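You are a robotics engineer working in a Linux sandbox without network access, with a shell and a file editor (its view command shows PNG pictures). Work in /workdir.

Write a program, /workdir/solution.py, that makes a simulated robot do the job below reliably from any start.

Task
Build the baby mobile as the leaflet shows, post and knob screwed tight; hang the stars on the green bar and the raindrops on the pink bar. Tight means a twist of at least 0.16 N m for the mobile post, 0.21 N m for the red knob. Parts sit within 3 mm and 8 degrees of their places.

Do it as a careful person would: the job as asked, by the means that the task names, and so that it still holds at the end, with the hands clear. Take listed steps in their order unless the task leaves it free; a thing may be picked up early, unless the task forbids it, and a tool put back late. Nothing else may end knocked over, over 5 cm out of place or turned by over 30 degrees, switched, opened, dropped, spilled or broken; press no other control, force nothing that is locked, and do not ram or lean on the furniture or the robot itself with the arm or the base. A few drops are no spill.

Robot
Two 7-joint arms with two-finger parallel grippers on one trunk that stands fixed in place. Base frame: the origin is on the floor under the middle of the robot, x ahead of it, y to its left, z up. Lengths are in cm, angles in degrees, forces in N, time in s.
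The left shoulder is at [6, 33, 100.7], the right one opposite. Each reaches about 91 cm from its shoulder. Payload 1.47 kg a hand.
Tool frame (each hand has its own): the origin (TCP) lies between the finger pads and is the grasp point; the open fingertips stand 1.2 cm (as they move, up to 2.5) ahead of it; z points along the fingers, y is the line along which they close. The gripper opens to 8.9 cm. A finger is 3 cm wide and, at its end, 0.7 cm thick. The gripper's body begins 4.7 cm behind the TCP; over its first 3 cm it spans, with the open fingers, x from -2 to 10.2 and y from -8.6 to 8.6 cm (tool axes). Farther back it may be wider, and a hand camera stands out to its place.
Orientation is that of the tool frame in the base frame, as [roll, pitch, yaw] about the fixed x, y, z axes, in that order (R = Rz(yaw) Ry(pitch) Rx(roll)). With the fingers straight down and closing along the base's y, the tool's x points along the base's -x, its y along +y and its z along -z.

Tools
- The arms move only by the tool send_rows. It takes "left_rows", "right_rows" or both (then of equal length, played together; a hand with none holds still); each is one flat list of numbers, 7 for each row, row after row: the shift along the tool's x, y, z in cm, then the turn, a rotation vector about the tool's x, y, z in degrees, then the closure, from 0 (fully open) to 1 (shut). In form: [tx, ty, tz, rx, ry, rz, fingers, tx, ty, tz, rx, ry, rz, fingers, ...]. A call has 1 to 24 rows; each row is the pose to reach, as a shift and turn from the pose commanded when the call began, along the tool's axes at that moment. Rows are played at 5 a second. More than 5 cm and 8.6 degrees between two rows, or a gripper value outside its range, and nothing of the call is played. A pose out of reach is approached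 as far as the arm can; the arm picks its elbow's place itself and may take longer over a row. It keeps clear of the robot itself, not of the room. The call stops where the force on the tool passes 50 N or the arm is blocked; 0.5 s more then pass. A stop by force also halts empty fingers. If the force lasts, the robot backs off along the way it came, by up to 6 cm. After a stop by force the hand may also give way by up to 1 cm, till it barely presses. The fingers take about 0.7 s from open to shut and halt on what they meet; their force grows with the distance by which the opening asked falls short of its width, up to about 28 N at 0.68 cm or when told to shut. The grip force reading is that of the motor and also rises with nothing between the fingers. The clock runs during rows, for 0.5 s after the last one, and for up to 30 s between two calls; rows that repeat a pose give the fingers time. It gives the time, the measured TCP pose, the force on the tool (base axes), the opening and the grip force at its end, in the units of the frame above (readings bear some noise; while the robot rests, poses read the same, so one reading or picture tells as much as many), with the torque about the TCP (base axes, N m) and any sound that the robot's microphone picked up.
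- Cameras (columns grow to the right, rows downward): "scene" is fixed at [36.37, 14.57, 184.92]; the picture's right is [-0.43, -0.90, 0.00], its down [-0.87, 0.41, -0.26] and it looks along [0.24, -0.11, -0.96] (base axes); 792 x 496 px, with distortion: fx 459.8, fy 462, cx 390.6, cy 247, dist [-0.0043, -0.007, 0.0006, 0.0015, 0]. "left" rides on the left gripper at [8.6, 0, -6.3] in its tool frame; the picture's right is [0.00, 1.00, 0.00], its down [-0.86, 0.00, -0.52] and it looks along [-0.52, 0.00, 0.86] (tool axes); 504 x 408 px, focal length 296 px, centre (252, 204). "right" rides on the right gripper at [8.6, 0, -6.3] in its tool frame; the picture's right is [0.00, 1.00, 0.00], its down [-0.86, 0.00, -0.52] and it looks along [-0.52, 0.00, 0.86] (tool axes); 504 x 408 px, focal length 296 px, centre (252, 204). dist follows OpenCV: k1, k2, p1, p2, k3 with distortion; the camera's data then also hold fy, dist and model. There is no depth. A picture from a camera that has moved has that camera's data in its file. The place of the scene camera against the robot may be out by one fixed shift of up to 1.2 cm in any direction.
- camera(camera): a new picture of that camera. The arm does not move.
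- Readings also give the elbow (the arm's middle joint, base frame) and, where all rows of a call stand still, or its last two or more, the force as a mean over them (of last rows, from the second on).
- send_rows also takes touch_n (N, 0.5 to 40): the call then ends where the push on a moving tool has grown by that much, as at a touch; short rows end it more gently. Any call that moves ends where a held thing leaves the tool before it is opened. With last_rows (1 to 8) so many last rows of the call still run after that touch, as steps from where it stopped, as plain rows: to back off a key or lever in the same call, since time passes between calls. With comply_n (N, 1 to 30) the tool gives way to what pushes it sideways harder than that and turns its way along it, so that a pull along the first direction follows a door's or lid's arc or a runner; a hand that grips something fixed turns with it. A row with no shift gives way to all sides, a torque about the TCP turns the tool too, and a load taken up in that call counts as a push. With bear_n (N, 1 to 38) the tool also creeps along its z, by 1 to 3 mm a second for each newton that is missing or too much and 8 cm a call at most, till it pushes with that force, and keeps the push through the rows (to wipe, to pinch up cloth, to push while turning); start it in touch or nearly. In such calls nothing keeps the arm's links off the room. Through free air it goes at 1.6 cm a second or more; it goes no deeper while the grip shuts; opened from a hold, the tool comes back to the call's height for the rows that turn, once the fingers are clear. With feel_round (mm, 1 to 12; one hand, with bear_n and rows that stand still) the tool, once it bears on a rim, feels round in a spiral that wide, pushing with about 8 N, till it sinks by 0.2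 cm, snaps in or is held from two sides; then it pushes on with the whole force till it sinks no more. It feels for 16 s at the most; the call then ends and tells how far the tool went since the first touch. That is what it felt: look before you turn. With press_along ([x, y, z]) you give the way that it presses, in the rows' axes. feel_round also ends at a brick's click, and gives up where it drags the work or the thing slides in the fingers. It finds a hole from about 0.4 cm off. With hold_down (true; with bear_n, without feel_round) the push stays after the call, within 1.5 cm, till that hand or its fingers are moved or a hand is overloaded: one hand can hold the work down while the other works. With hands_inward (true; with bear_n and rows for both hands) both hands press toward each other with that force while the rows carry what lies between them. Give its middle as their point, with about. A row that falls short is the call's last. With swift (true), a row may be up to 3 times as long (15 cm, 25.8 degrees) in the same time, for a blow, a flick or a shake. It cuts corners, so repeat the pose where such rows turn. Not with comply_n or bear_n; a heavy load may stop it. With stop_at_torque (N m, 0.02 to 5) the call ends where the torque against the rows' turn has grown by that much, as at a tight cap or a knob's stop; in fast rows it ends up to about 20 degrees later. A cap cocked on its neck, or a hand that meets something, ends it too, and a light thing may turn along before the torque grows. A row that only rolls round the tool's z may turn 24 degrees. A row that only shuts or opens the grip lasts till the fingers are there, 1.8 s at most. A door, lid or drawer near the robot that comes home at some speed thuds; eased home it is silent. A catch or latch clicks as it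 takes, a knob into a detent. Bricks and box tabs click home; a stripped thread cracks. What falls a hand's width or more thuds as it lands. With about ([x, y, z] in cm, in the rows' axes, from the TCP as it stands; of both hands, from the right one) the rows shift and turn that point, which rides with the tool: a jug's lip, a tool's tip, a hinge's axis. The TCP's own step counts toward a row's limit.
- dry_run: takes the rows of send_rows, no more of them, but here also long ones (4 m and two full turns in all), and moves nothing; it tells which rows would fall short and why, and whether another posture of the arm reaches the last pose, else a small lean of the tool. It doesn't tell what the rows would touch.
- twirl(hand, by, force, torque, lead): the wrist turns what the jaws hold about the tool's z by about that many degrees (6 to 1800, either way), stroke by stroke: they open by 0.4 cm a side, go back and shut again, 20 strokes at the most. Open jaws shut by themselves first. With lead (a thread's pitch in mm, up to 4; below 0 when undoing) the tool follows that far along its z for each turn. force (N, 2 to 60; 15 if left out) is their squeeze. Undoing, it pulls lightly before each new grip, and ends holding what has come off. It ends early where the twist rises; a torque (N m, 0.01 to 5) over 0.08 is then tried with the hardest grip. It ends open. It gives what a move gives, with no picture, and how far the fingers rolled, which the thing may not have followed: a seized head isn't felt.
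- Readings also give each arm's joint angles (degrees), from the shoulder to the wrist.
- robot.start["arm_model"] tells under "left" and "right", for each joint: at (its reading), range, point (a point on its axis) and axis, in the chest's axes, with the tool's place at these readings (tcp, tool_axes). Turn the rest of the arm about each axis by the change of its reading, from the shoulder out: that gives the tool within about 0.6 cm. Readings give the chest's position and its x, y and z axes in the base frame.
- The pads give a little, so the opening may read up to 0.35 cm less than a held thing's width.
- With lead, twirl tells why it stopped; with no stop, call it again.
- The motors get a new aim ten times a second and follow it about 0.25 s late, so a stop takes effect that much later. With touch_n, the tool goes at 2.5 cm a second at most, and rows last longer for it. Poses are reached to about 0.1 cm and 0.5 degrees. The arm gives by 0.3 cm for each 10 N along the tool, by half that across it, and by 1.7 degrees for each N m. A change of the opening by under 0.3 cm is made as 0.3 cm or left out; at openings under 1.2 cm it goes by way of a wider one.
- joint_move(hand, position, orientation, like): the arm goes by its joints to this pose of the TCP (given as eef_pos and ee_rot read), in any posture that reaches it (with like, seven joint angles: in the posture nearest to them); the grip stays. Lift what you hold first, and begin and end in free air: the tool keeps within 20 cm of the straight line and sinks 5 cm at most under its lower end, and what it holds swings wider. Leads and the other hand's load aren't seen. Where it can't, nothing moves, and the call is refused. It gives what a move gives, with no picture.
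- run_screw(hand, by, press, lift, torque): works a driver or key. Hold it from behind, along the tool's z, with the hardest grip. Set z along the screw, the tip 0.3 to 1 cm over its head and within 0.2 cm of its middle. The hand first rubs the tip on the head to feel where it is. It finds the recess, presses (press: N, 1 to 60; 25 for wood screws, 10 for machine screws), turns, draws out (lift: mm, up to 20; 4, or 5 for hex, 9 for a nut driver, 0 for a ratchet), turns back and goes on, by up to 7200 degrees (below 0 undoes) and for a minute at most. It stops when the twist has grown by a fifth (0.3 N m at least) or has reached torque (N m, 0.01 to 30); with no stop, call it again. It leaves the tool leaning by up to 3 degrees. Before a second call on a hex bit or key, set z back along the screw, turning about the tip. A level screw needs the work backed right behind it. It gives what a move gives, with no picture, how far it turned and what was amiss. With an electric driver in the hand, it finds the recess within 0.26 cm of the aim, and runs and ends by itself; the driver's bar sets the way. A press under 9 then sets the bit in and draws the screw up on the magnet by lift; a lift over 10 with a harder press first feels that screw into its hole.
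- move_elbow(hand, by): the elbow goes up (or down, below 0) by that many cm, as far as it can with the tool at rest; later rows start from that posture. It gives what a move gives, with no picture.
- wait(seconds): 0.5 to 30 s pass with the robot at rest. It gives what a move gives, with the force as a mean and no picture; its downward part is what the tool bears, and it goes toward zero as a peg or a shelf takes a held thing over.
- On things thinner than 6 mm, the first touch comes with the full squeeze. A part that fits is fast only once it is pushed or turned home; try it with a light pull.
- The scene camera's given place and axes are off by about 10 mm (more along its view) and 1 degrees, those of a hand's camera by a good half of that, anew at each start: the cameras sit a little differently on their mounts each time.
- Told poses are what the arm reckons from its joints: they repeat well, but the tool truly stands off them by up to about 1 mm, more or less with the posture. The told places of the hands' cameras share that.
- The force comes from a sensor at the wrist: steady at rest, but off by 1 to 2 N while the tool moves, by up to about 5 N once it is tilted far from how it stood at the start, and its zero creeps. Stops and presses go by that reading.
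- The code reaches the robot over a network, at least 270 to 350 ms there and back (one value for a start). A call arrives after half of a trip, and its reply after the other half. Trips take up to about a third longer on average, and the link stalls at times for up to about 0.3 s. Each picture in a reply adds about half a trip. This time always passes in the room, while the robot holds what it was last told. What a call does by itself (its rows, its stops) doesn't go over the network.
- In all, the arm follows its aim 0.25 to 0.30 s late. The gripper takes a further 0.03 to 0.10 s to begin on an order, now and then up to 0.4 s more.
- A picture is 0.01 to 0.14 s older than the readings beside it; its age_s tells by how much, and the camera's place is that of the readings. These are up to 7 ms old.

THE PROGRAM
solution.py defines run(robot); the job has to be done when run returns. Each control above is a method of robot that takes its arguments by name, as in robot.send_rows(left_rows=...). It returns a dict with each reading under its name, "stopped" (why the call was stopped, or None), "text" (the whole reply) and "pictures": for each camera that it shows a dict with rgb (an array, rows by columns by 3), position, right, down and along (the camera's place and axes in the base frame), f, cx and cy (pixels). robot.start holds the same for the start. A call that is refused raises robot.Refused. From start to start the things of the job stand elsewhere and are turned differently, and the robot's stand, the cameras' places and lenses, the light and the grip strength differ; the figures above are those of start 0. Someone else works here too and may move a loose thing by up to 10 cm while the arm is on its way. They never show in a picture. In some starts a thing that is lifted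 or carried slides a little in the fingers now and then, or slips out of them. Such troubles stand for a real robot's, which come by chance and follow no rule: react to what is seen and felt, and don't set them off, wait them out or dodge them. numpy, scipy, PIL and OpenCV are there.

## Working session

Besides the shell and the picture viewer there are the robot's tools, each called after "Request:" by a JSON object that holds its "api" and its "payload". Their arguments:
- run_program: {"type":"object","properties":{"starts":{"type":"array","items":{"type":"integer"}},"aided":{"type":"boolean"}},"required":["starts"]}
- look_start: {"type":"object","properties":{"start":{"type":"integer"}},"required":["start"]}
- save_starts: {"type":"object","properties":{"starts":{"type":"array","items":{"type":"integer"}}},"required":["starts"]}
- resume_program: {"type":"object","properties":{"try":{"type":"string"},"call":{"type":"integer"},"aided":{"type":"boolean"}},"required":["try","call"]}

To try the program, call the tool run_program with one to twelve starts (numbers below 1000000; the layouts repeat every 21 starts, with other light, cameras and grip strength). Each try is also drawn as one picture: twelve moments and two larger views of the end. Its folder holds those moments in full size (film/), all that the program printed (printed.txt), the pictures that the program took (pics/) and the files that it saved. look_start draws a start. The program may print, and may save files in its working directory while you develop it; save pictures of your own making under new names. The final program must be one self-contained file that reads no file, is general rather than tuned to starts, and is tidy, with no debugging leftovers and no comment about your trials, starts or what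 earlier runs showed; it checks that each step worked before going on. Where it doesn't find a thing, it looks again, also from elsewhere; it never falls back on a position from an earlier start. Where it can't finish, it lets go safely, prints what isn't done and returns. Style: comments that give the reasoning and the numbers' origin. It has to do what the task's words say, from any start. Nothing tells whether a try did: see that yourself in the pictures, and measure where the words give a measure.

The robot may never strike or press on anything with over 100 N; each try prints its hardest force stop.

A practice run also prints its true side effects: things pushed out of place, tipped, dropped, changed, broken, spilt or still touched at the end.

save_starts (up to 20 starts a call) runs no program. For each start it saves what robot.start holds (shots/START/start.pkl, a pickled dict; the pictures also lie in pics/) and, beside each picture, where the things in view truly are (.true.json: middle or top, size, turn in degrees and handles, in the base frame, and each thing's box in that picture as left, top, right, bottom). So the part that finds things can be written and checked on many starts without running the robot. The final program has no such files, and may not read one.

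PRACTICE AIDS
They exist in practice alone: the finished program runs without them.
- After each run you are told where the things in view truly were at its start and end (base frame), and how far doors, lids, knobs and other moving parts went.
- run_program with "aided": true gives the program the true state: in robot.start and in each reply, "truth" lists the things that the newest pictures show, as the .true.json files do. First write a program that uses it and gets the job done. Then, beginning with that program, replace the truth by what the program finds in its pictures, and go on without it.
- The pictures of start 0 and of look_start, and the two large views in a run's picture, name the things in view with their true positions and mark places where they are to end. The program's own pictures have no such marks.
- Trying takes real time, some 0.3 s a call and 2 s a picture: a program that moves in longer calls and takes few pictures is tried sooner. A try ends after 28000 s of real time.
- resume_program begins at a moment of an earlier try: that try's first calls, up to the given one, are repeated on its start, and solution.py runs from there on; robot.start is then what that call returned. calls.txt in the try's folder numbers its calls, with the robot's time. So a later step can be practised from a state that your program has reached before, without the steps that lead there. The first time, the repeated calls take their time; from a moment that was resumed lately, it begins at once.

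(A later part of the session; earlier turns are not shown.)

Request:
{"api": "run_program", "payload": {"starts": [63,65,67,73,74,75,77,81,82,83], "aided": true}}

```text
start 63: the program ran to its end; ended at 1307 s after 769 calls; force stops 0; side effects: none; picture: runs/027_start63/film.png
truly, at the start (base frame, cm): mobile foot middle [58.6, 2.3, 75.9], turned 176.0 degrees; mobile drum middle [71.7, 17.8, 75.5], turned -98.0 degrees; green cross bar middle [54.0, 29.3, 74.8], turned -88.0 degrees; pink cross bar middle [60.5, 26.8, 74.8], turned 86.0 degrees; wooden star middle [58.9, -13.0, 74.8], turned -85.0 degrees; wooden star middle [76.2, -25.4, 74.8], turned -123.0 degrees; wooden raindrop middle [59.2, -24.9, 74.8], turned -118.0 degrees; wooden raindrop middle [79.2, -13.8, 74.8], turned -83.0 degrees; mobile post middle [69.1, 28.0, 76.1], turned 175.0 degrees; red knob middle [73.4, 2.8, 75.4], turned 120.0 degrees
truly, at the end (base frame, cm): mobile foot middle [60.0, 2.0, 75.9], turned -82.0 degrees; mobile drum middle [60.1, 2.1, 94.9], turned 3.0 degrees; green cross bar middle [60.0, 2.0, 97.2], turned 70.0 degrees; pink cross bar middle [60.0, 2.0, 97.2], turned -21.0 degrees; wooden star middle [56.0, -8.7, 93.9], turned -20.0 degrees; wooden star middle [63.9, 12.9, 93.9], turned 160.0 degrees; wooden raindrop middle [70.7, -2.0, 93.4], turned 69.0 degrees; wooden raindrop middle [49.6, 6.0, 93.4], turned -111.0 degrees; mobile post middle [60.0, 2.0, 87.8], turned -73.0 degrees; red knob middle [60.0, 2.0, 99.4], turned 1.0 degrees

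start 65: the program ran to its end; ended at 1728 s after 972 calls; force stops 0; side effects: none; picture: runs/027_start65/film.png
truly, at the start (base frame, cm): mobile foot middle [67.9, -6.7, 75.9], turned -178.0 degrees; mobile drum middle [85.4, 18.3, 75.5], turned -22.0 degrees; green cross bar middle [64.1, 29.7, 74.8], turned 94.0 degrees; pink cross bar middle [70.2, 21.0, 74.8], turned -90.0 degrees; wooden star middle [68.1, -22.3, 74.8], turned -84.0 degrees; wooden star middle [81.6, -32.7, 74.8], turned -98.0 degrees; wooden raindrop middle [68.1, -32.7, 74.8], turned -95.0 degrees; wooden raindrop middle [80.6, -22.5, 74.8], turned -81.0 degrees; mobile post middle [60.9, 7.8, 75.2], turned 138.0 degrees; red knob middle [74.9, 31.2, 75.4], turned 174.0 degrees
truly, at the end (base frame, cm): mobile foot middle [67.1, 32.4, 75.9], turned -9.0 degrees; mobile drum middle [67.1, 32.4, 94.9], turned -172.0 degrees; green cross bar middle [67.1, 32.4, 97.2], turned -5.0 degrees; pink cross bar middle [67.1, 32.4, 97.2], turned 83.0 degrees; wooden star middle [55.7, 33.6, 93.9], turned -95.0 degrees; wooden star middle [78.5, 31.5, 93.9], turned 85.0 degrees; wooden raindrop middle [68.5, 43.7, 93.4], turned 173.0 degrees; wooden raindrop middle [65.8, 21.2, 93.4], turned -6.0 degrees; mobile post middle [67.1, 32.4, 87.8], turned -12.0 degrees; red knob middle [67.1, 32.4, 99.4], turned -105.0 degrees

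start 67: the program ran to its end; ended at 2140 s after 1237 calls; force stops 0; side effects: none; picture: runs/027_start67/film.png
truly, at the start (base frame, cm): mobile foot middle [63.3, -7.3, 75.9], turned 106.0 degrees; mobile drum middle [80.1, 20.3, 75.5], turned -78.0 degrees; green cross bar middle [59.3, 19.0, 74.8], turned -89.0 degrees; pink cross bar middle [65.2, 21.0, 74.8], turned -90.0 degrees; wooden star middle [62.3, -23.3, 74.8], turned -89.0 degrees; wooden star middle [80.3, -36.8, 74.8], turned -77.0 degrees; wooden raindrop middle [67.1, -34.6, 74.8], turned -115.0 degrees; wooden raindrop middle [75.9, -21.6, 74.8], turned -106.0 degrees; mobile post middle [71.7, 15.6, 75.6], turned -102.0 degrees; red knob middle [79.2, 0.3, 75.4], turned 50.0 degrees
truly, at the end (base frame, cm): mobile foot middle [61.6, 6.7, 75.9], turned 156.0 degrees; mobile drum middle [61.7, 6.7, 94.9], turned -52.0 degrees; green cross bar middle [61.7, 6.7, 97.2], turned -1.0 degrees; pink cross bar middle [61.6, 6.7, 97.2], turned 88.0 degrees; wooden star middle [73.0, 6.5, 93.9], turned 89.0 degrees; wooden star middle [50.4, 7.0, 93.9], turned -91.0 degrees; wooden raindrop middle [62.0, 18.1, 93.4], turned 178.0 degrees; wooden raindrop middle [61.3, -4.7, 93.4], turned -2.0 degrees; mobile post middle [61.6, 6.7, 87.8], turned -128.0 degrees; red knob middle [61.6, 6.7, 99.4], turned -53.0 degrees

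start 73: the program ran to its end; ended at 2752 s after 1339 calls; force stops 0; side effects: mob star on the floor; picture: runs/027_start73/film.png
truly, at the start (base frame, cm): mobile foot middle [56.0, 33.2, 75.9], turned -139.0 degrees; mobile drum middle [49.1, 50.2, 75.5], turned 175.0 degrees; green cross bar middle [32.3, 43.7, 74.8], turned -44.0 degrees; pink cross bar middle [31.0, 52.5, 74.8], turned -44.0 degrees; wooden star middle [59.7, 18.1, 74.8], turned -49.0 degrees; wooden star middle [82.2, 18.2, 74.8], turned -19.0 degrees; wooden raindrop middle [70.2, 8.2, 74.8], turned -48.0 degrees; wooden raindrop middle [76.6, 30.5, 74.8], turned -44.0 degrees; mobile post middle [63.1, 58.4, 75.6], turned -7.0 degrees; red knob middle [37.4, 59.1, 75.4], turned -72.0 degrees
truly, at the end (base frame, cm): mobile foot middle [56.2, 32.8, 75.9], turned -110.0 degrees; mobile drum middle [56.2, 32.8, 94.9], turned 173.0 degrees; green cross bar middle [56.2, 32.7, 97.2], turned -156.0 degrees; pink cross bar middle [56.2, 32.8, 97.2], turned 113.0 degrees; wooden star middle [47.0, 5.4, 0.8], turned 31.0 degrees; wooden star middle [66.5, 37.4, 93.9], turned 114.0 degrees; wooden raindrop middle [70.2, 8.2, 74.8], turned -48.0 degrees; wooden raindrop middle [40.0, 70.0, 74.8], turned 1.0 degrees; mobile post middle [56.2, 32.8, 87.8], turned 39.0 degrees; red knob middle [56.2, 32.8, 99.4], turned -15.0 degrees
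solution.py:2194: UserWarning: Gimbal lock detected. Setting third angle to zero since it is not possible to uniquely determine all angles.
  if after: after(self, r, *a, **k)

start 74: the program ran to its end; ended at 1707 s after 939 calls; force stops 0; side effects: none; picture: runs/027_start74/film.png
truly, at the start (base frame, cm): mobile foot middle [65.9, -6.5, 75.9], turned -28.0 degrees; mobile drum middle [68.2, 24.9, 75.5], turned 176.0 degrees; green cross bar middle [52.6, 15.8, 74.8], turned 90.0 degrees; pink cross bar middle [60.2, 25.9, 74.8], turned -95.0 degrees; wooden star middle [59.2, -22.4, 74.8], turned -105.0 degrees; wooden star middle [73.5, -32.4, 74.8], turned -111.0 degrees; wooden raindrop middle [59.5, -34.6, 74.8], turned -108.0 degrees; wooden raindrop middle [73.3, -23.0, 74.8], turned -94.0 degrees; mobile post middle [88.0, 1.3, 75.6], turned -79.0 degrees; red knob middle [79.3, 15.0, 75.4], turned -119.0 degrees
truly, at the end (base frame, cm): mobile foot middle [55.6, -1.8, 75.9], turned 101.0 degrees; mobile drum middle [55.6, -1.7, 94.9], turned -69.0 degrees; green cross bar middle [55.6, -1.7, 97.2], turned -154.0 degrees; pink cross bar middle [55.6, -1.7, 97.2], turned 116.0 degrees; wooden star middle [65.8, 3.3, 94.0], turned 116.0 degrees; wooden star middle [45.5, -6.8, 93.9], turned -64.0 degrees; wooden raindrop middle [50.6, 8.4, 93.4], turned -152.0 degrees; wooden raindrop middle [60.7, -12.0, 93.4], turned 26.0 degrees; mobile post middle [55.6, -1.8, 87.8], turned -78.0 degrees; red knob middle [55.6, -1.8, 99.4], turned 176.0 degrees
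solution.py:2194: UserWarning: Gimbal lock detected. Setting third angle to zero since it is not possible to uniquely determine all angles.
  if after: after(self, r, *a, **k)

start 75: the program ran to its end; ended at 1665 s after 970 calls; force stops 0; side effects: none; picture: runs/027_start75/film.png
truly, at the start (base frame, cm): mobile foot middle [79.6, 1.6, 75.9], turned 10.0 degrees; mobile drum middle [72.9, 25.8, 75.5], turned -157.0 degrees; green cross bar middle [59.0, 26.0, 74.8], turned -90.0 degrees; pink cross bar middle [65.2, 26.0, 74.8], turned -90.0 degrees; wooden star middle [63.1, -17.3, 74.8], turned -84.0 degrees; wooden star middle [76.6, -27.7, 74.8], turned -98.0 degrees; wooden raindrop middle [63.1, -27.7, 74.8], turned -95.0 degrees; wooden raindrop middle [75.6, -17.5, 74.8], turned -81.0 degrees; mobile post middle [56.4, 7.0, 75.6], turned -73.0 degrees; red knob middle [71.5, 35.5, 75.4], turned -136.0 degrees
truly, at the end (base frame, cm): mobile foot middle [65.3, 15.0, 75.9], turned 149.0 degrees; mobile drum middle [65.3, 15.1, 94.9], turned -41.0 degrees; green cross bar middle [65.3, 15.0, 97.2], turned 169.0 degrees; pink cross bar middle [65.3, 15.0, 97.2], turned 80.0 degrees; wooden star middle [76.5, 12.9, 93.9], turned 79.0 degrees; wooden star middle [54.2, 17.2, 93.9], turned -101.0 degrees; wooden raindrop middle [67.4, 26.2, 93.4], turned 170.0 degrees; wooden raindrop middle [63.3, 3.8, 93.4], turned -10.0 degrees; mobile post middle [65.3, 15.0, 87.8], turned -45.0 degrees; red knob middle [65.3, 15.0, 99.4], turned 89.0 degrees

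start 77: the program ran to its end; ended at 1636 s after 900 calls; force stops 0; side effects: none; picture: runs/027_start77/film.png
truly, at the start (base frame, cm): mobile foot middle [66.3, -8.8, 75.9], turned -73.0 degrees; mobile drum middle [84.1, -18.5, 75.5], turned 48.0 degrees; green cross bar middle [57.0, 22.0, 74.8], turned -89.0 degrees; pink cross bar middle [80.7, 5.7, 74.8], turned -8.0 degrees; wooden star middle [58.2, -28.3, 74.8], turned -83.0 degrees; wooden star middle [71.2, -40.5, 74.8], turned -95.0 degrees; wooden raindrop middle [59.8, -42.0, 74.8], turned -71.0 degrees; wooden raindrop middle [78.7, -28.6, 74.8], turned -113.0 degrees; mobile post middle [50.7, -12.8, 75.6], turned -98.0 degrees; red knob middle [71.9, 20.1, 75.4], turned 97.0 degrees
truly, at the end (base frame, cm): mobile foot middle [58.3, 0.2, 75.9], turned 104.0 degrees; mobile drum middle [58.3, 0.2, 94.9], turned -56.0 degrees; green cross bar middle [58.4, 0.2, 97.2], turned 177.0 degrees; pink cross bar middle [58.4, 0.2, 97.2], turned 87.0 degrees; wooden star middle [69.5, -0.3, 93.9], turned 85.0 degrees; wooden star middle [47.0, 0.8, 93.9], turned -93.0 degrees; wooden raindrop middle [59.0, 11.6, 93.4], turned 177.0 degrees; wooden raindrop middle [57.8, -11.0, 93.4], turned -3.0 degrees; mobile post middle [58.3, 0.2, 87.8], turned 140.0 degrees; red knob middle [58.3, 0.2, 99.4], turned -17.0 degrees
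solution.py:2194: UserWarning: Gimbal lock detected. Setting third angle to zero since it is not possible to uniquely determine all angles.
  if after: after(self, r, *a, **k)

start 81: the program ran to its end; ended at 1743 s after 907 calls; force stops 0; side effects: none; picture: runs/027_start81/film.png
truly, at the start (base frame, cm): mobile foot middle [63.8, 2.1, 75.9], turned -5.0 degrees; mobile drum middle [68.1, 32.7, 75.5], turned 36.0 degrees; green cross bar middle [51.6, 25.4, 74.8], turned 90.0 degrees; pink cross bar middle [58.4, 31.3, 74.8], turned -99.0 degrees; wooden star middle [54.5, -14.0, 74.8], turned -80.0 degrees; wooden star middle [78.7, -23.3, 74.8], turned -127.0 degrees; wooden raindrop middle [58.6, -22.5, 74.8], turned -84.0 degrees; wooden raindrop middle [74.8, -10.8, 74.8], turned -86.0 degrees; mobile post middle [88.4, 8.8, 75.6], turned -64.0 degrees; red knob middle [76.5, 17.7, 75.4], turned 135.0 degrees
truly, at the end (base frame, cm): mobile foot middle [60.2, 2.2, 75.9], turned 160.0 degrees; mobile drum middle [60.3, 2.2, 94.9], turned 161.0 degrees; green cross bar middle [60.2, 2.2, 97.2], turned -20.0 degrees; pink cross bar middle [60.2, 2.2, 97.2], turned -109.0 degrees; wooden star middle [49.6, 5.9, 93.9], turned -110.0 degrees; wooden star middle [70.7, -1.5, 93.9], turned 70.0 degrees; wooden raindrop middle [63.8, 12.7, 93.4], turned 161.0 degrees; wooden raindrop middle [56.5, -8.6, 93.4], turned -18.0 degrees; mobile post middle [60.2, 2.2, 87.8], turned -26.0 degrees; red knob middle [60.2, 2.2, 99.4], turned 11.0 degrees

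start 82: the program ran to its end; ended at 1450 s after 799 calls; force stops 0; side effects: none; picture: runs/027_start82/film.png
truly, at the start (base frame, cm): mobile foot middle [69.0, 0.5, 75.9], turned 179.0 degrees; mobile drum middle [73.9, 31.2, 75.5], turned 25.0 degrees; green cross bar middle [54.0, 31.0, 74.8], turned -90.0 degrees; pink cross bar middle [59.8, 38.0, 74.8], turned 87.0 degrees; wooden star middle [58.1, -12.3, 74.8], turned -84.0 degrees; wooden star middle [71.6, -22.7, 74.8], turned -98.0 degrees; wooden raindrop middle [58.1, -22.7, 74.8], turned -95.0 degrees; wooden raindrop middle [70.6, -12.5, 74.8], turned -81.0 degrees; mobile post middle [53.2, 4.4, 75.6], turned -133.0 degrees; red knob middle [83.3, 10.8, 75.4], turned 24.0 degrees
truly, at the end (base frame, cm): mobile foot middle [60.9, 4.5, 75.9], turned -100.0 degrees; mobile drum middle [60.9, 4.5, 94.9], turned 79.0 degrees; green cross bar middle [60.9, 4.5, 97.2], turned -127.0 degrees; pink cross bar middle [60.9, 4.5, 97.2], turned 142.0 degrees; wooden star middle [54.1, -4.6, 93.9], turned -37.0 degrees; wooden star middle [67.9, 13.6, 93.9], turned 143.0 degrees; wooden raindrop middle [69.9, -2.6, 93.4], turned 52.0 degrees; wooden raindrop middle [51.9, 11.7, 93.4], turned -129.0 degrees; mobile post middle [60.9, 4.5, 87.8], turned -99.0 degrees; red knob middle [60.9, 4.5, 99.4], turned 156.0 degrees

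start 83: the program ran to its end; ended at 1667 s after 1000 calls; force stops 0; side effects: none; picture: runs/027_start83/film.png
truly, at the start (base frame, cm): mobile foot middle [67.3, -0.8, 75.9], turned -72.0 degrees; mobile drum middle [82.4, 13.1, 75.5], turned -160.0 degrees; green cross bar middle [54.0, 26.0, 74.8], turned -90.0 degrees; pink cross bar middle [61.8, 33.8, 74.8], turned 83.0 degrees; wooden star middle [58.1, -17.3, 74.8], turned -84.0 degrees; wooden star middle [71.6, -27.7, 74.8], turned -98.0 degrees; wooden raindrop middle [58.1, -27.7, 74.8], turned -95.0 degrees; wooden raindrop middle [70.6, -17.5, 74.8], turned -81.0 degrees; mobile post middle [51.2, 7.7, 75.6], turned 96.0 degrees; red knob middle [72.6, 24.2, 75.4], turned 80.0 degrees
truly, at the end (base frame, cm): mobile foot middle [61.2, 5.3, 75.9], turned 107.0 degrees; mobile drum middle [61.2, 5.3, 94.9], turned 89.0 degrees; green cross bar middle [61.3, 5.3, 97.2], turned -175.0 degrees; pink cross bar middle [61.3, 5.3, 97.2], turned 96.0 degrees; wooden star middle [72.5, 6.4, 93.9], turned 95.0 degrees; wooden star middle [49.8, 4.4, 93.9], turned -85.0 degrees; wooden raindrop middle [60.1, 16.7, 93.4], turned -175.0 degrees; wooden raindrop middle [62.5, -6.0, 93.4], turned 6.0 degrees; mobile post middle [61.2, 5.3, 87.8], turned 13.0 degrees; red knob middle [61.2, 5.3, 99.4], turned -11.0 degrees
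```

```bash
cd /workdir; grep -h "TROUBLE\|REFUSED\|SOUND\|END\|Traceback" /dev/null runs/027_start*/log.txt -H | sed 's/runs.027_start//; s/.log.txt//' | cut -c1-210
```

```text
63:[563 942s] TROUBLE the right arm did not arrive: out of reach < play < travel < go < bring < hang
63:[769 1306s] END cpu 139
65:[972 1728s] END cpu 183
67:[627 1077s] TROUBLE the knob catches on the post < lower < start_thread < screw
67:[760 1290s] TROUBLE the knob catches on the post < lower < start_thread < screw
67:[1237 2139s] END cpu 169
73:[617 1116s]    SOUND ['heard: thud']
73:[617 1116s] TROUBLE the star slipped out of the fingers < send < play < travel < go < bring < hang
73:[618 1117s]    SOUND ['heard: thud']
73:[681 1269s] TROUBLE the star is not where it was < sight < take < fetch < hang
73:[731 1392s] TROUBLE the star is not where it was < sight < take < fetch < hang
73:[771 1482s] TROUBLE the star is not where it was < sight < take < fetch < hang
73:[865 1696s] TROUBLE the star is nowhere to be seen < find < locate_both < hang
73:[967 1925s] TROUBLE the star is nowhere to be seen < find < locate_both < hang
73:[1061 2132s] TROUBLE the star is nowhere to be seen < find < locate_both < hang
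73:[1158 2348s] TROUBLE the star is nowhere to be seen < find < locate_both < hang
73:[1251 2556s] TROUBLE the star is nowhere to be seen < find < locate_both < hang
73:[1337 2744s] TROUBLE the star is nowhere to be seen < find < locate_both < hang
73:[1339 2752s] END cpu 309
74:[122 277s] TROUBLE the left arm did not arrive: stopped in row 24 (left hand): the held thing left the tool; the commanded pose is now the measured one < play < travel < go < set_down < move_aside < fetch < 
74:[393 750s] TROUBLE the fingers did not get the green bar < take < fetch < stack
74:[464 885s] TROUBLE the pink bar slipped out of the fingers < send < play < travel < go < bring < stack
74:[939 1706s] END cpu 163
75:[121 249s] TROUBLE the foot slipped out of the fingers < send < play < line < take < slide_foot < place_foot
75:[309 580s] TROUBLE the post catches on the post < lower < start_thread < screw
75:[970 1665s] END cpu 160
77:[179 383s] TROUBLE the right arm did not arrive: stopped in row 4 (right hand): the held thing left the tool; the commanded pose is now the measured one < play < line < take < move_aside < clear_away < make_
77:[408 786s] TROUBLE the green bar slipped out of the fingers < send < play < line < take < fetch < stack
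77:[807 1473s] TROUBLE the raindrop met the end of its peg < hang
77:[900 1635s] END cpu 169
81:[341 679s] TROUBLE the green bar catches on the post < lower < stack
81:[734 1382s] TROUBLE the star does not hang in its place < hang
81:[858 1634s] TROUBLE the raindrop does not hang in its place < hang
81:[907 1743s] END cpu 193
82:[638 1146s] TROUBLE the fingers did not get the star < take < fetch < hang
82:[773 1405s] TROUBLE the right arm did not arrive: it fell short < play < travel < go < bring < hang
82:[799 1450s] END cpu 154
83:[227 402s] TROUBLE the post catches on the post < lower < start_thread < screw
83:[843 1384s] TROUBLE the star slipped out of the fingers < send < play < line < take < fetch < hang
83:[1000 1666s] END cpu 153
```

View /workdir/runs/027_start73/film.png

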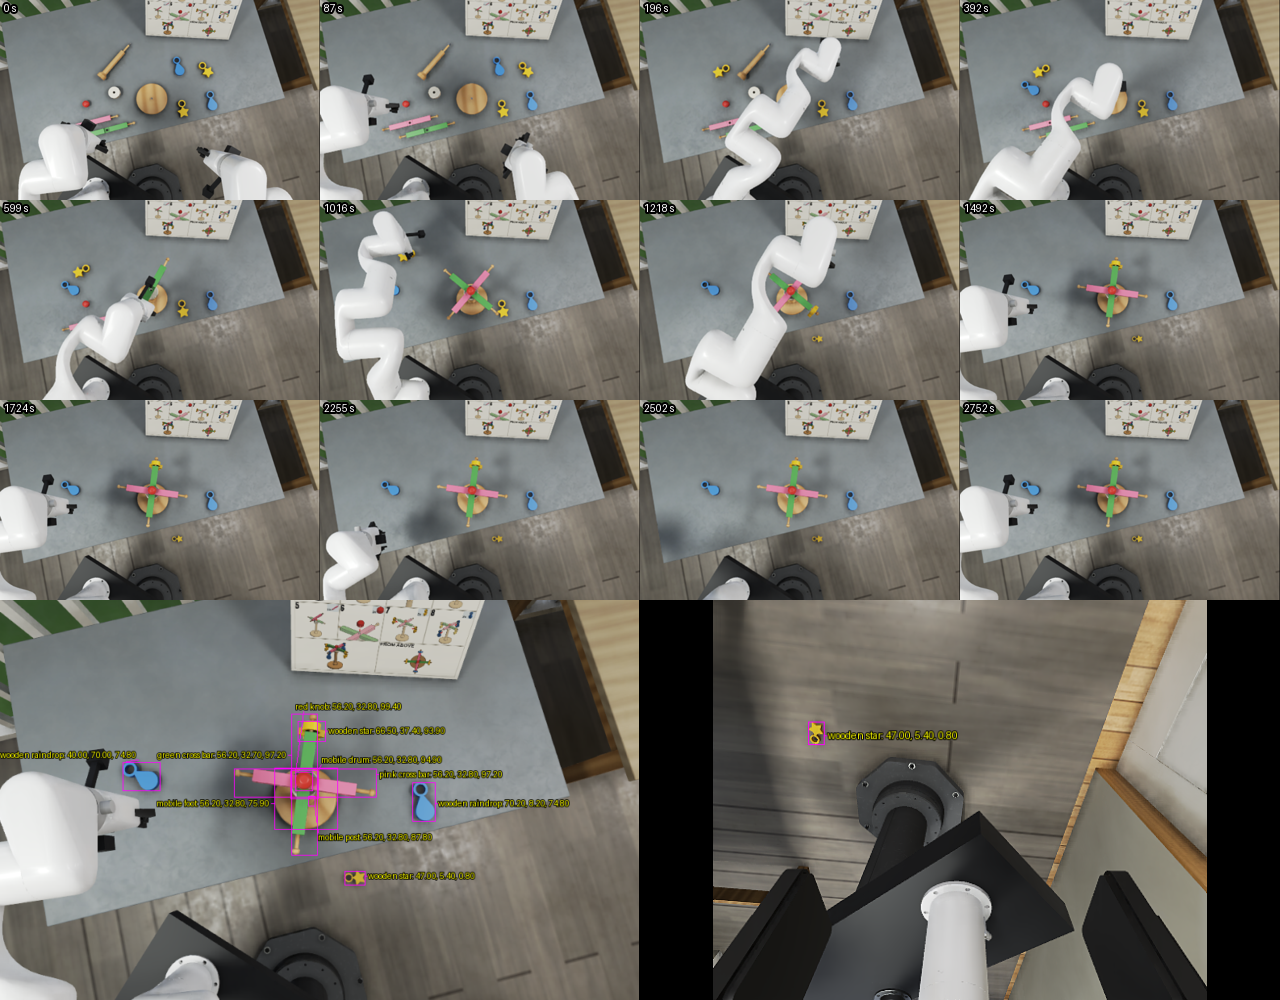

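```bash
cd /workdir; W=230 w/L 027_start73 555 640; grep -n "^61[0-9] " runs/027_start73/calls.txt | cut -c1-300
```

```text
[557] mobile [55.78 33.22 74.04] [0. 0. -98.5] err [-0.02 0.12 -0.01] ty 128.0 tt 0
[557] take left star 
[561] star 0.79 n 147 [52. 68.82 74.78] [-0. -0.2 -29.5] err [0.05 -0.02 -0.03] ty -120.0 tt 90
[564] star 0.87 n 177 [59.83 70.9 74.77] [0.1 -0.2 -36.1] err [0.03 0.09 -0.04] ty -126.0 tt 90
[567] star 0.88 n 335 [59.82 70.85 74.86] [0.1 -0.6 -36.2] err [0.02 0.04 0.03] ty -126.0 tt 90
[573] grip left True 3.56/3.6 25.4 [59.82 70.87 76.88] [-179.9 -0.7 -36.1] F [0. 0.9 0.5]
[578] star 0.86 n 92 [-0.29 -0. 2.22] [-179.9 -0.9 -0.5] held err [-0.15 0.16 -0.16] ty -126.0 tt 90
[578] in hand [-0.01 0. 2.02] [180. -0.1 0.] first [-0.18 0.01 2.1] [-179.8 -0.2 -0.4] err [0.08 0.02 0.01] ty -126.0 tt 90
[578] fetched left goal tool [53.8 20.04 97.25] [0. -89.9 -98.5] in hand [-0.01 0. 2.02] [180. -0.1 0.]
[578] bring left 
[585] star 0.66 n 62 [-0.38 -0.02 2.18] [-179.2 -0.1 -1.8] held err [-0.12 0.23 -0.19] ty -9.0 tt 5
[585] in hand [-0.01 0. 2.02] [180. -0.1 0.] first [-0.18 0.01 2.1] [-179.8 -0.2 -0.4] err [-0.2 0.09 0.17] ty -9.0 tt 5
[585] mobile [55.83 33.14 74.01] [0. 0. -98.6] err [0.03 0.04 -0.04] ty 128.0 tt 0
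[591] mobile [55.8 33.15 73.98] [0. 0. -98.6] err [0. 0.05 -0.07] ty 128.0 tt 0
[598] misfit star [-0.25 -0. -0.07] [0.1 0. 1.3] err [-0.09 0.08 0.2] ty -9.0 tt 2
[598] === STEP 10 hang 
[598] choose star [59.76 18.37 74.75] 0
[598] take left star 
[601] star 0.80 n 153 [61.52 19.78 74.79] [0. 0. 41.4] err [0.05 0.12 -0.01] ty -49.0 tt 90
[605] star 0.82 n 320 [61.53 19.71 74.82] [0.1 0. 41.1] err [0.05 0.07 0.02] ty -49.0 tt 90
[611] grip left True 5.28/5.45 24.5 [58.4 16.5 77.1] [-179.7 -30.3 58.8] F [-0.7 2.6 -0.6]
[616] star 0.70 n 140 [2.59 0.73 4.2] [171.7 -27.2 19.] held err [0.07 0.08 -0.14] ty -48.0 tt 90
[616] in hand [2.62 1. 4.17] [169.8 -28.7 20.6] first [2.62 0.76 4.15] [170.9 -27.1 19.] err [0.28 -0.01 -0.03] ty -48.0 tt 90
[616] fetched left goal tool [57.44 46.63 92.72] [32.8 -55.2 53.5] in hand [2.62 1. 4.17] [169.8 -28.7 20.6]
[616] bring left 
[616] slow route 12
[617] SOUND [heard: thud]
[617] TROUBLE the star slipped out of the fingers < send < play < travel < go < bring < hang
[618] SOUND [heard: thud]
[619] === STEP 10 hang 
[619] find star
[630] star None
[638] star None
610:610 1092.6 s send_rows
611:611 1094.5 s send_rows
612:612 1095.8 s wait
613:613 1096.2 s camera
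614:614 1098.4 s send_rows
615:615 1099.8 s wait
616:616 1100.1 s camera
617:617 1115.9 s send_rows
618:618 1117.3 s send_rows
619:619 1120.3 s send_rows
```

```bash
cd /workdir; W=200 w/L 027_start67 490 640 | awk 'NR<22 || NR%4==0' ; echo; W=200 w/L 027_start67 640 800 | grep -v "send {touch" 
```

```text
[495] send {touch_n: 2.5} stopped in row 9 (left hand): the force on the too [56.8 3.75 100.01] [179.9 -0.5 35.4] F [0. -0.2 -0.2] T [0.03 0. 0.01] h=0.90
[497] send {touch_n: 2.5} stopped in row 9 (left hand): the force on the too [56.84 3.79 99.27] [-179.9 0. 35.6] F [0.5 -0.1 0.2] T [0.1 -0.01 0.02] h=0.11
[501] misfit pink bar [-0.01 -0.01 0.15] [0.1 0.7 0.6] err [-0.04 0.02 -0.04] ty 36.0 tt 0
[501] === STEP 8 screw knob 0.21
[501] start_thread knob
[501] take left knob 
[505] knob 0.91 n 54 [65.13 24.87 75.4] [0. 0. 89.2] err [0.03 -0.03 -0.01] ty 144.0 tt 0
[508] knob 0.94 n 110 [65.11 24.88 75.37] [0. 0. 88.6] err [0.01 -0.02 -0.04] ty 144.0 tt 0
[514] grip left True 3.20/3.2 27.5 [65.1 24.88 77.49] [-179.8 0. -31.4] F [0.2 -0.2 -0.6]
[519] knob 0.80 n 47 [-0.15 -0.01 2.21] [179.7 -0.3 -120.] held err [-0.16 0.08 -0.17] ty 144.0 tt 0
[519] in hand [0. 0. 2.12] [-180. 0. -120.] first [-0.01 -0. 2.11] [179.5 -0.4 -120.] err [-0.03 -0.01 -0.08] ty 144.0 tt 0
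[519] fetched left goal tool [61.46 7.12 101.48] [180. -0. -39.6] in hand [0. 0. 2.12] [-180. 0. -120.]
[519] bring left 
[525] knob 0.90 n 54 [-0.12 -0.01 2.18] [179.8 -0.1 -120.] held err [-0.07 -0.11 -0.11] ty -110.0 tt 0
[525] in hand [0. 0. 2.12] [-180. 0. -120.] first [-0.01 -0. 2.11] [179.5 -0.4 -120.] err [-0.03 0.01 -0.05] ty -110.0 tt 0
[525] mobile [61.42 7.11 74.] [0. 0. 125.3] err [-0.08 -0.09 -0.05] ty 99.0 tt 0
[525] lower left knob 0.80
[530] send {touch_n: 2.5} stopped in row 12 (left hand): the force on the to [61.43 7.14 102.53] [179.9 0.1 75.] F [0.2 -0.3 -0.9] T [0.05 0.02 0.01] h=1.00
[534] send {touch_n: 2.5} stopped in row 11 (left hand): the force on the to [61.4 7.18 102.61] [179.9 0.1 75.] F [0.8 -0.6 -0.5] T [0. 0.01 0.02] h=1.08
[538] send {touch_n: 2.5} stopped in row 10 (left hand): the force on the to [61.46 6.91 102.66] [179.9 -0.4 74.5] F [0. -0.1 0.1] T [0.03 0.03 0.02] h=1.13
[542] send {touch_n: 2.5} stopped in row 8 (left hand): the force on the too [61.52 7.31 102.7] [180. -0.4 75.] F [0.2 -0.3 -0.1] T [0.06 0.03 0.01] h=1.17
[554] send {touch_n: 2.5} stopped in row 9 (left hand): the force on the too [61.34 7.37 102.68] [179.6 0.2 75.] F [0.2 -0.3 -0.2] T [0.05 0.02 0.01] h=1.15
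[570] send {touch_n: 2.5} stopped in row 9 (left hand): the force on the too [61.52 6.76 102.66] [-179.8 0.1 74.9] F [0.3 -0.2 -0.3] T [0.03 0.04 0.01] h=1.13
[586] send {touch_n: 2.5} stopped in row 11 (left hand): the force on the to [61.17 7.44 102.65] [179.7 0.1 74.8] F [0.2 -0.4 -0.1] T [0.06 0.01 0.01] h=1.12
[602] send {touch_n: 2.5} stopped in row 10 (left hand): the force on the to [61.75 6.79 102.68] [-179.7 0. 74.8] F [0.3 -0.2 -0.3] T [0.03 0.04 0.02] h=1.15
[618] send {touch_n: 2.5} stopped in row 10 (left hand): the force on the to [60.99 7.39 102.65] [179.8 0.1 74.8] F [0.3 -0.4 -0.2] T [0.03 0.02 0.02] h=1.12
[628] === STEP 8 screw knob 0.21
[631] knob 0.88 n 47 [-0.15 -0.01 2.21] [179.6 -0.4 -120.] held err [-0.19 0.01 -0.16] ty 175.0 tt 1
[637] take left knob 

[640] knob 0.91 n 53 [65.04 34.96 75.39] [0. 0. 116.7] err [0.04 -0.04 -0.01] ty 174.0 tt 0
[643] knob 0.96 n 109 [65.01 34.98 75.37] [0. 0. 113.] err [0.01 -0.02 -0.03] ty 174.0 tt 0
[649] grip left True 3.20/3.2 27.6 [64.97 34.92 77.46] [179.7 -0.4 -7.2] F [0. -0.3 -0.6]
[654] knob 0.87 n 53 [-0.17 -0.01 2.2] [-179.6 0.4 -119.9] held err [-0.13 0. -0.19] ty 174.0 tt 0
[654] in hand [0.02 0. 2.09] [-179.6 0.2 -120.] first [-0.05 -0.02 2.13] [-179.6 0.4 -120.] err [0.06 -0.04 -0.07] ty 174.0 tt 0
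[654] fetched left goal tool [61.4 7.13 101.49] [180. -0.4 -39.7] in hand [0.02 0. 2.09] [-179.6 0.2 -120.]
[654] bring left 
[660] knob 0.91 n 55 [-0.11 -0.01 2.15] [-179.8 0.4 -120.] held err [-0.02 -0.08 -0.08] ty -103.0 tt 1
[660] in hand [0.02 0. 2.09] [-179.6 0.2 -120.] first [-0.05 -0.02 2.13] [-179.6 0.4 -120.] err [0.03 0.05 -0.01] ty -103.0 tt 1
[660] mobile [61.45 7.11 74.02] [0. 0. 125.3] err [-0.05 -0.09 -0.03] ty 99.0 tt 0
[660] lower left knob 0.80
[760] TROUBLE the knob catches on the post < lower < start_thread < screw
[761] === STEP 8 screw knob 0.21
[761] find foot
[771] foot 0.75 n 797 [61.53 7.13 73.98] [-0.1 0.1 125.5] err [0.02 -0.06 -0.07] ty 99.0 tt 0
[771] start_thread knob
[771] move_aside knob 
[771] set_down left 
[774] knob 0.85 n 50 [-0.18 -0.02 2.21] [-179.6 0.3 -120.] held err [-0.22 -0.02 -0.18] ty -178.0 tt 0
[774] in hand [0.02 0. 2.09] [-179.6 0.2 -120.] first [-0.05 -0.02 2.13] [-179.6 0.4 -120.] err [-0.02 -0.04 -0.05] ty -178.0 tt 0
[780] knob 0.92 n 60 [64.99 34.98 75.37] [-0. -0. 118.] err [-0.01 -0.02 -0.03] ty -178.0 tt 0
[780] take left knob 
[783] knob 0.89 n 53 [65.04 34.97 75.39] [0. -0. 117.1] err [0.04 -0.03 -0.01] ty -178.0 tt 0
[786] knob 0.95 n 112 [65.02 34.98 75.36] [0. 0. 116.2] err [0.02 -0.02 -0.04] ty -178.0 tt 0
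[792] grip left True 3.16/3.2 27.8 [65.02 34.92 77.38] [179.8 -0.2 -3.9] F [0.1 -0.2 -0.5]
[797] knob 0.87 n 47 [-0.19 -0.01 2.1] [179.9 -0. -120.] held err [-0.12 0.03 -0.14] ty -178.0 tt 0
[797] in hand [-0.01 0. 2.02] [-179.8 0.1 -120.] first [-0.05 -0.01 2.01] [179.9 0. -120.] err [0.05 0. -0.05] ty -178.0 tt 0
[797] fetched left goal tool [61.53 7.13 101.42] [180. -0.2 -39.5] in hand [-0.01 0. 2.02] [-179.8 0.1 -120.]
[797] bring left 
```

```bash
cd /workdir; W=200 w/L 027_start75 185 345 | awk 'NR<20 || NR%4==0 || !/send/' ; echo; W=200 w/L 027_start83 120 265 | awk 'NR<20 || NR%4==0 || !/send/'
```

```text
[186] post 0.90 n 195 [62.49 37.75 74.1] [0.3 0.6 -90.7] err [0.03 0.04 0.1] ty 90.0 tt 0
[186] take left post 
[189] post 0.83 n 102 [62.35 37.59 74.01] [0.2 -0. -90.2] err [-0.1 -0.01 0.01] ty 90.0 tt 0
[192] post 0.84 n 257 [62.37 37.61 74.08] [0.6 0. -89.] err [-0.15 0. 0.08] ty 90.0 tt 0
[198] grip left True 2.50/2.5 24.8 [62.22 37.63 92.5] [-179.7 -0.4 0.9] F [0. 0.4 -0.1]
[203] post 0.82 n 137 [0.07 0.13 18.22] [179.7 0.4 90.1] held err [-0.07 -0.07 0.27] ty 90.0 tt 0
[203] in hand [0.02 -0. 18.42] [-179.8 0. 90.] first [0.04 0.12 18.29] [179.9 0.4 90.] err [-0.23 -0.03 0.07] ty 90.0 tt 0
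[203] fetched left goal tool [64.41 15.02 94.82] [180. 0.2 -2.] in hand [0.02 -0. 18.42] [-179.8 0. 90.]
[203] bring left 
[209] post 0.85 n 83 [0.53 0.1 18.22] [-178.5 0.3 90.1] held err [0.04 0.06 0.34] ty 173.0 tt 1
[209] in hand [0.51 -0.02 18.36] [-178.2 -0. 90.1] first [0.04 0.12 18.29] [179.9 0.4 90.] err [-0.02 -0.02 0.21] ty 173.0 tt 1
[209] mobile [64.58 14.89 74.24] [0. 0. -3.1] err [0.08 -0.01 0.19] ty 13.0 tt 0
[209] lower left post 0.90
[214] send {touch_n: 2.5} stopped in row 10 (left hand): the force on the to [64.59 14.96 96.3] [179.7 2. 82.] F [0.2 0.4 0.] T [-0.06 -0.08 0.02] h=1.29
[218] send {touch_n: 2.5} stopped in row 9 (left hand): the force on the too [64.53 14.97 96.31] [-180. 2.3 82.] F [0.2 0.6 0.2] T [-0.07 -0.03 0.01] h=1.30
[222] send {touch_n: 2.5} stopped in row 9 (left hand): the force on the too [64.58 14.74 96.31] [179.7 1.9 82.] F [0.1 0.7 0.5] T [-0.09 0. 0.01] h=1.30
[226] send {touch_n: 2.5} stopped in row 8 (left hand): the force on the too [64.69 15.1 96.29] [179.7 1.9 82.] F [0. 0.6 0.2] T [-0.08 -0.03 0.01] h=1.28
[230] send {touch_n: 2.5} stopped in row 9 (left hand): the force on the too [64.34 14.86 96.29] [179.7 1.9 81.5] F [-0.2 0.9 0.3] T [-0.13 -0.05 0.01] h=1.28
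[234] send {touch_n: 2.5} stopped in row 9 (left hand): the force on the too [64.81 14.82 96.29] [180. 1.5 82.] F [0.1 0.8 0.1] T [-0.11 -0.02 0.01] h=1.28
[238] send {touch_n: 2.5} stopped in row 10 (left hand): the force on the to [64.52 15.18 96.27] [179.8 1.9 82.] F [0. 0.8 0.3] T [-0.09 -0.03 0.] h=1.26
[254] send {touch_n: 2.5} stopped in row 9 (left hand): the force on the too [64.79 14.61 96.3] [180. 1.8 82.] F [-0.1 0.6 0.2] T [-0.07 -0.03 0.01] h=1.29
[270] send {touch_n: 2.5} stopped in row 10 (left hand): the force on the to [64.37 15.27 96.27] [180. 1.8 82.] F [-0.1 0.7 0.1] T [-0.12 -0.01 0.] h=1.26
[286] send {touch_n: 2.5} stopped in row 10 (left hand): the force on the to [64.99 14.6 96.28] [-180. 1.9 82.] F [0.2 0.1 -0.2] T [-0.14 -0.02 0.] h=1.27
[302] send {touch_n: 2.5} stopped in row 9 (left hand): the force on the too [64.15 15.26 96.26] [179.9 1.9 81.7] F [0.4 0.7 0.1] T [-0.11 0. 0.01] h=1.25
[309] TROUBLE the post catches on the post < lower < start_thread < screw
[310] === STEP 4 screw post 0.16
[310] start_thread post
[310] move_aside post 
[310] set_down left 
[313] post 0.83 n 134 [0.26 0.02 18.22] [-179.5 0. 90.1] held err [-0.07 -0.02 0.3] ty 89.0 tt 2
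[313] in hand [0.24 -0.1 18.36] [-179.2 -0.4 90.1] first [0.04 0.12 18.29] [179.9 0.4 90.] err [-0.15 0.02 0.16] ty 89.0 tt 2
[319] post 0.82 n 151 [62.46 37.28 74.04] [0.7 0.1 -92.] err [-0.28 -0.03 0.04] ty 89.0 tt 0
[319] take left post 
[322] post 0.84 n 95 [62.39 37.34 74.] [0. 0. -92.5] err [-0.22 0.04 0.] ty 89.0 tt 0
[325] post 0.86 n 261 [62.47 37.32 74.07] [0.4 0.1 -91.8] err [-0.21 -0.01 0.07] ty 89.0 tt 0
[331] grip left True 2.50/2.5 24.6 [62.31 37.32 92.47] [179.6 -0.5 -1.8] F [-0.2 0.6 -0.3]
[336] post 0.85 n 141 [0.06 -0.12 18.21] [179.7 -0.5 90.1] held err [-0.12 -0.03 0.23] ty 89.0 tt 0
[336] in hand [0. -0. 18.4] [179.9 0. 90.] first [0.06 -0.13 18.26] [179.9 -0.5 90.] err [-0.22 -0.05 0.04] ty 89.0 tt 0
[336] fetched left goal tool [64.54 14.89 95.05] [180. -0.1 -3.1] in hand [0. -0. 18.4] [179.9 0. 90.]
[336] bring left 
[342] post 0.87 n 79 [0.43 -0.15 18.17] [-179.1 -0.5 90.1] held err [-0.03 0.06 0.29] ty 174.0 tt 0
[342] in hand [0.37 -0.02 18.32] [-179.1 -0. 90.] first [0.06 -0.13 18.26] [179.9 -0.5 90.] err [-0.01 0.01 0.14] ty 174.0 tt 0
[342] mobile [64.55 14.89 74.26] [0. 0. -3.5] err [0.05 -0.01 0.21] ty 13.0 tt 0
[342] lower left post 0.90

[125] post 0.87 n 84 [0.08 0.01 18.45] [-179.5 0.2 75.] held err [0.02 -0.11 0.09] ty -173.0 tt 0
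[125] in hand [0.1 -0.03 18.4] [-179.6 0. 75.] first [-0.14 0.03 18.56] [179.7 0. 75.] err [0.02 -0.06 0.14] ty -173.0 tt 0
[125] mobile [61.11 6.99 74.03] [0. 0. -0.7] err [0.01 -0.01 -0.02] ty -75.0 tt 0
[125] lower left post 0.90
[130] send {touch_n: 2.5} stopped in row 5 (left hand): the force on the too [61.18 7.03 96.33] [180. 0.6 74.6] F [-0.5 -0.6 0.3] T [0.04 -0.04 0.] h=1.50
[134] send {touch_n: 2.5} stopped in row 6 (left hand): the force on the too [60.99 7.08 96.32] [179.9 0.5 74.6] F [-0.3 -0.3 0.] T [0. -0.07 0.] h=1.49
[138] send {touch_n: 2.5} stopped in row 6 (left hand): the force on the too [61.2 6.85 96.33] [180. 0.5 74.1] F [-0.6 -0.2 0.9] T [0.06 -0.07 0.] h=1.50
[142] send {touch_n: 2.5} stopped in row 6 (left hand): the force on the too [61.26 7.16 96.31] [179.9 0.5 74.1] F [-0.2 -0.4 0.5] T [-0.01 -0.11 0.] h=1.48
[146] send {touch_n: 2.5} stopped in row 6 (left hand): the force on the too [60.93 6.95 96.32] [179.9 0.5 74.1] F [-0.1 0.5 0.4] T [-0.04 -0.1 0.] h=1.49
[150] send {touch_n: 2.5} stopped in row 6 (left hand): the force on the too [61.29 6.88 96.33] [179.9 0.5 74.1] F [-0.4 -0.5 0.1] T [0.06 -0.07 0.] h=1.50
[154] send {touch_n: 2.5} stopped in row 7 (left hand): the force on the too [61.07 7.29 96.29] [179.9 0.4 74.5] F [-0.3 -0.2 0.4] T [0.05 -0.08 0.] h=1.46
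[158] send {touch_n: 2.5} stopped in row 6 (left hand): the force on the too [60.94 6.8 96.3] [179.9 0.5 74.5] F [-0.5 -0.5 0.5] T [0.01 -0.05 0.] h=1.47
[162] send {touch_n: 2.5} stopped in row 7 (left hand): the force on the too [61.45 7.13 96.31] [179.9 0.6 74.5] F [-0.3 -0.7 0.3] T [0.04 -0.03 0.] h=1.48
[166] send {touch_n: 2.5} stopped in row 7 (left hand): the force on the too [60.76 7.12 96.31] [179.7 0.2 74.5] F [-0.4 -0.1 0.7] T [-0.01 0.01 0.] h=1.48
[170] send {touch_n: 2.5} stopped in row 5 (left hand): the force on the too [61.31 6.67 96.29] [179.9 0.6 74.5] F [-0.1 -0.3 0.7] T [0.02 -0.07 0.] h=1.46
[174] send {touch_n: 2.5} stopped in row 6 (left hand): the force on the too [61.21 7.44 96.29] [179.6 0.3 74.6] F [-0.8 -0.6 0.5] T [0.03 -0.1 0.] h=1.46
[178] send {touch_n: 2.5} stopped in row 5 (left hand): the force on the too [60.82 6.83 96.31] [180. 0.7 74.7] F [-0.8 -0.6 0.6] T [0.09 -0.11 0.] h=1.48
[182] send {touch_n: 2.5} stopped in row 7 (left hand): the force on the too [61.48 6.86 96.29] [179.7 0.4 74.4] F [-0.7 -0.4 0.5] T [0. -0.1 0.] h=1.46
[186] send {touch_n: 2.5} stopped in row 6 (left hand): the force on the too [60.87 7.34 96.29] [179.7 0.4 74.4] F [-0.9 -0.4 0.2] T [0.05 -0.13 0.] h=1.46
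[190] send {touch_n: 2.5} stopped in row 6 (left hand): the force on the too [61.05 6.56 96.3] [179.9 0.3 74.4] F [-0.2 -0.1 -0.1] T [-0.01 -0.01 0.] h=1.47
[206] send {touch_n: 2.5} stopped in row 8 (left hand): the force on the too [61.12 7.49 96.27] [179.9 0.6 74.2] F [-0.4 0. 0.] T [-0.01 -0.09 -0.01] h=1.44
[222] send {touch_n: 2.5} stopped in row 7 (left hand): the force on the too [61.25 6.52 96.28] [-179.8 0.2 74.1] F [-0.1 -0.3 0.3] T [0.04 -0.03 0.] h=1.45
[227] TROUBLE the post catches on the post < lower < start_thread < screw
[228] === STEP 4 screw post 0.16
[228] start_thread post
[228] move_aside post 
[228] set_down left 
[231] post 0.96 n 161 [0.08 -0.08 18.57] [-179.5 -0.2 74.8] held err [-0.09 -0.03 -0.08] ty 128.0 tt 0
[231] in hand [0.09 -0.11 18.52] [-179.6 -0.3 74.9] first [-0.14 0.03 18.56] [179.7 0. 75.] err [-0.05 -0. -0.03] ty 128.0 tt 0
[237] post 0.95 n 174 [60.1 55.02 73.99] [0.2 -0. -58.8] err [-0.03 0.01 -0.01] ty 128.0 tt 0
[237] take left post 
[240] post 0.89 n 107 [60.11 55. 73.99] [0. -0. -55.1] err [0.01 -0. -0.01] ty 128.0 tt 0
[243] post 0.94 n 283 [60.1 55. 74.01] [0.1 -0.1 -55.] err [-0.03 -0. 0.01] ty 128.0 tt 0
[249] grip left True 2.48/2.5 27.9 [60.06 55.02 92.5] [-179.9 -0.6 19.6] F [-0.2 -0.2 -0.1]
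[254] post 0.97 n 162 [-0.15 0.05 18.54] [179.7 0.1 75.] held err [-0.04 -0.04 -0.08] ty 128.0 tt 0
[254] in hand [-0.16 -0. 18.49] [179.5 -0.1 75.] first [-0.15 0.05 18.54] [179.7 0.1 75.] err [-0.03 -0.02 -0.03] ty 128.0 tt 0
[254] fetched left goal tool [61.12 6.99 94.92] [180. -0.5 -15.7] in hand [-0.16 -0. 18.49] [179.5 -0.1 75.]
[254] bring left 
[260] post 0.87 n 84 [0.01 0.02 18.53] [-179.7 0.2 75.1] held err [0. -0.11 0.61] ty -169.0 tt 0
[260] in hand [0. -0.03 18.49] [-179.8 -0. 75.1] first [-0.15 0.05 18.54] [179.7 0.1 75.] err [-0.01 -0.08 0.65] ty -169.0 tt 0
[260] mobile [61.09 6.99 74.03] [0. 0. -1.] err [-0.01 -0.01 -0.02] ty -75.0 tt 0
[260] lower left post 0.90
```

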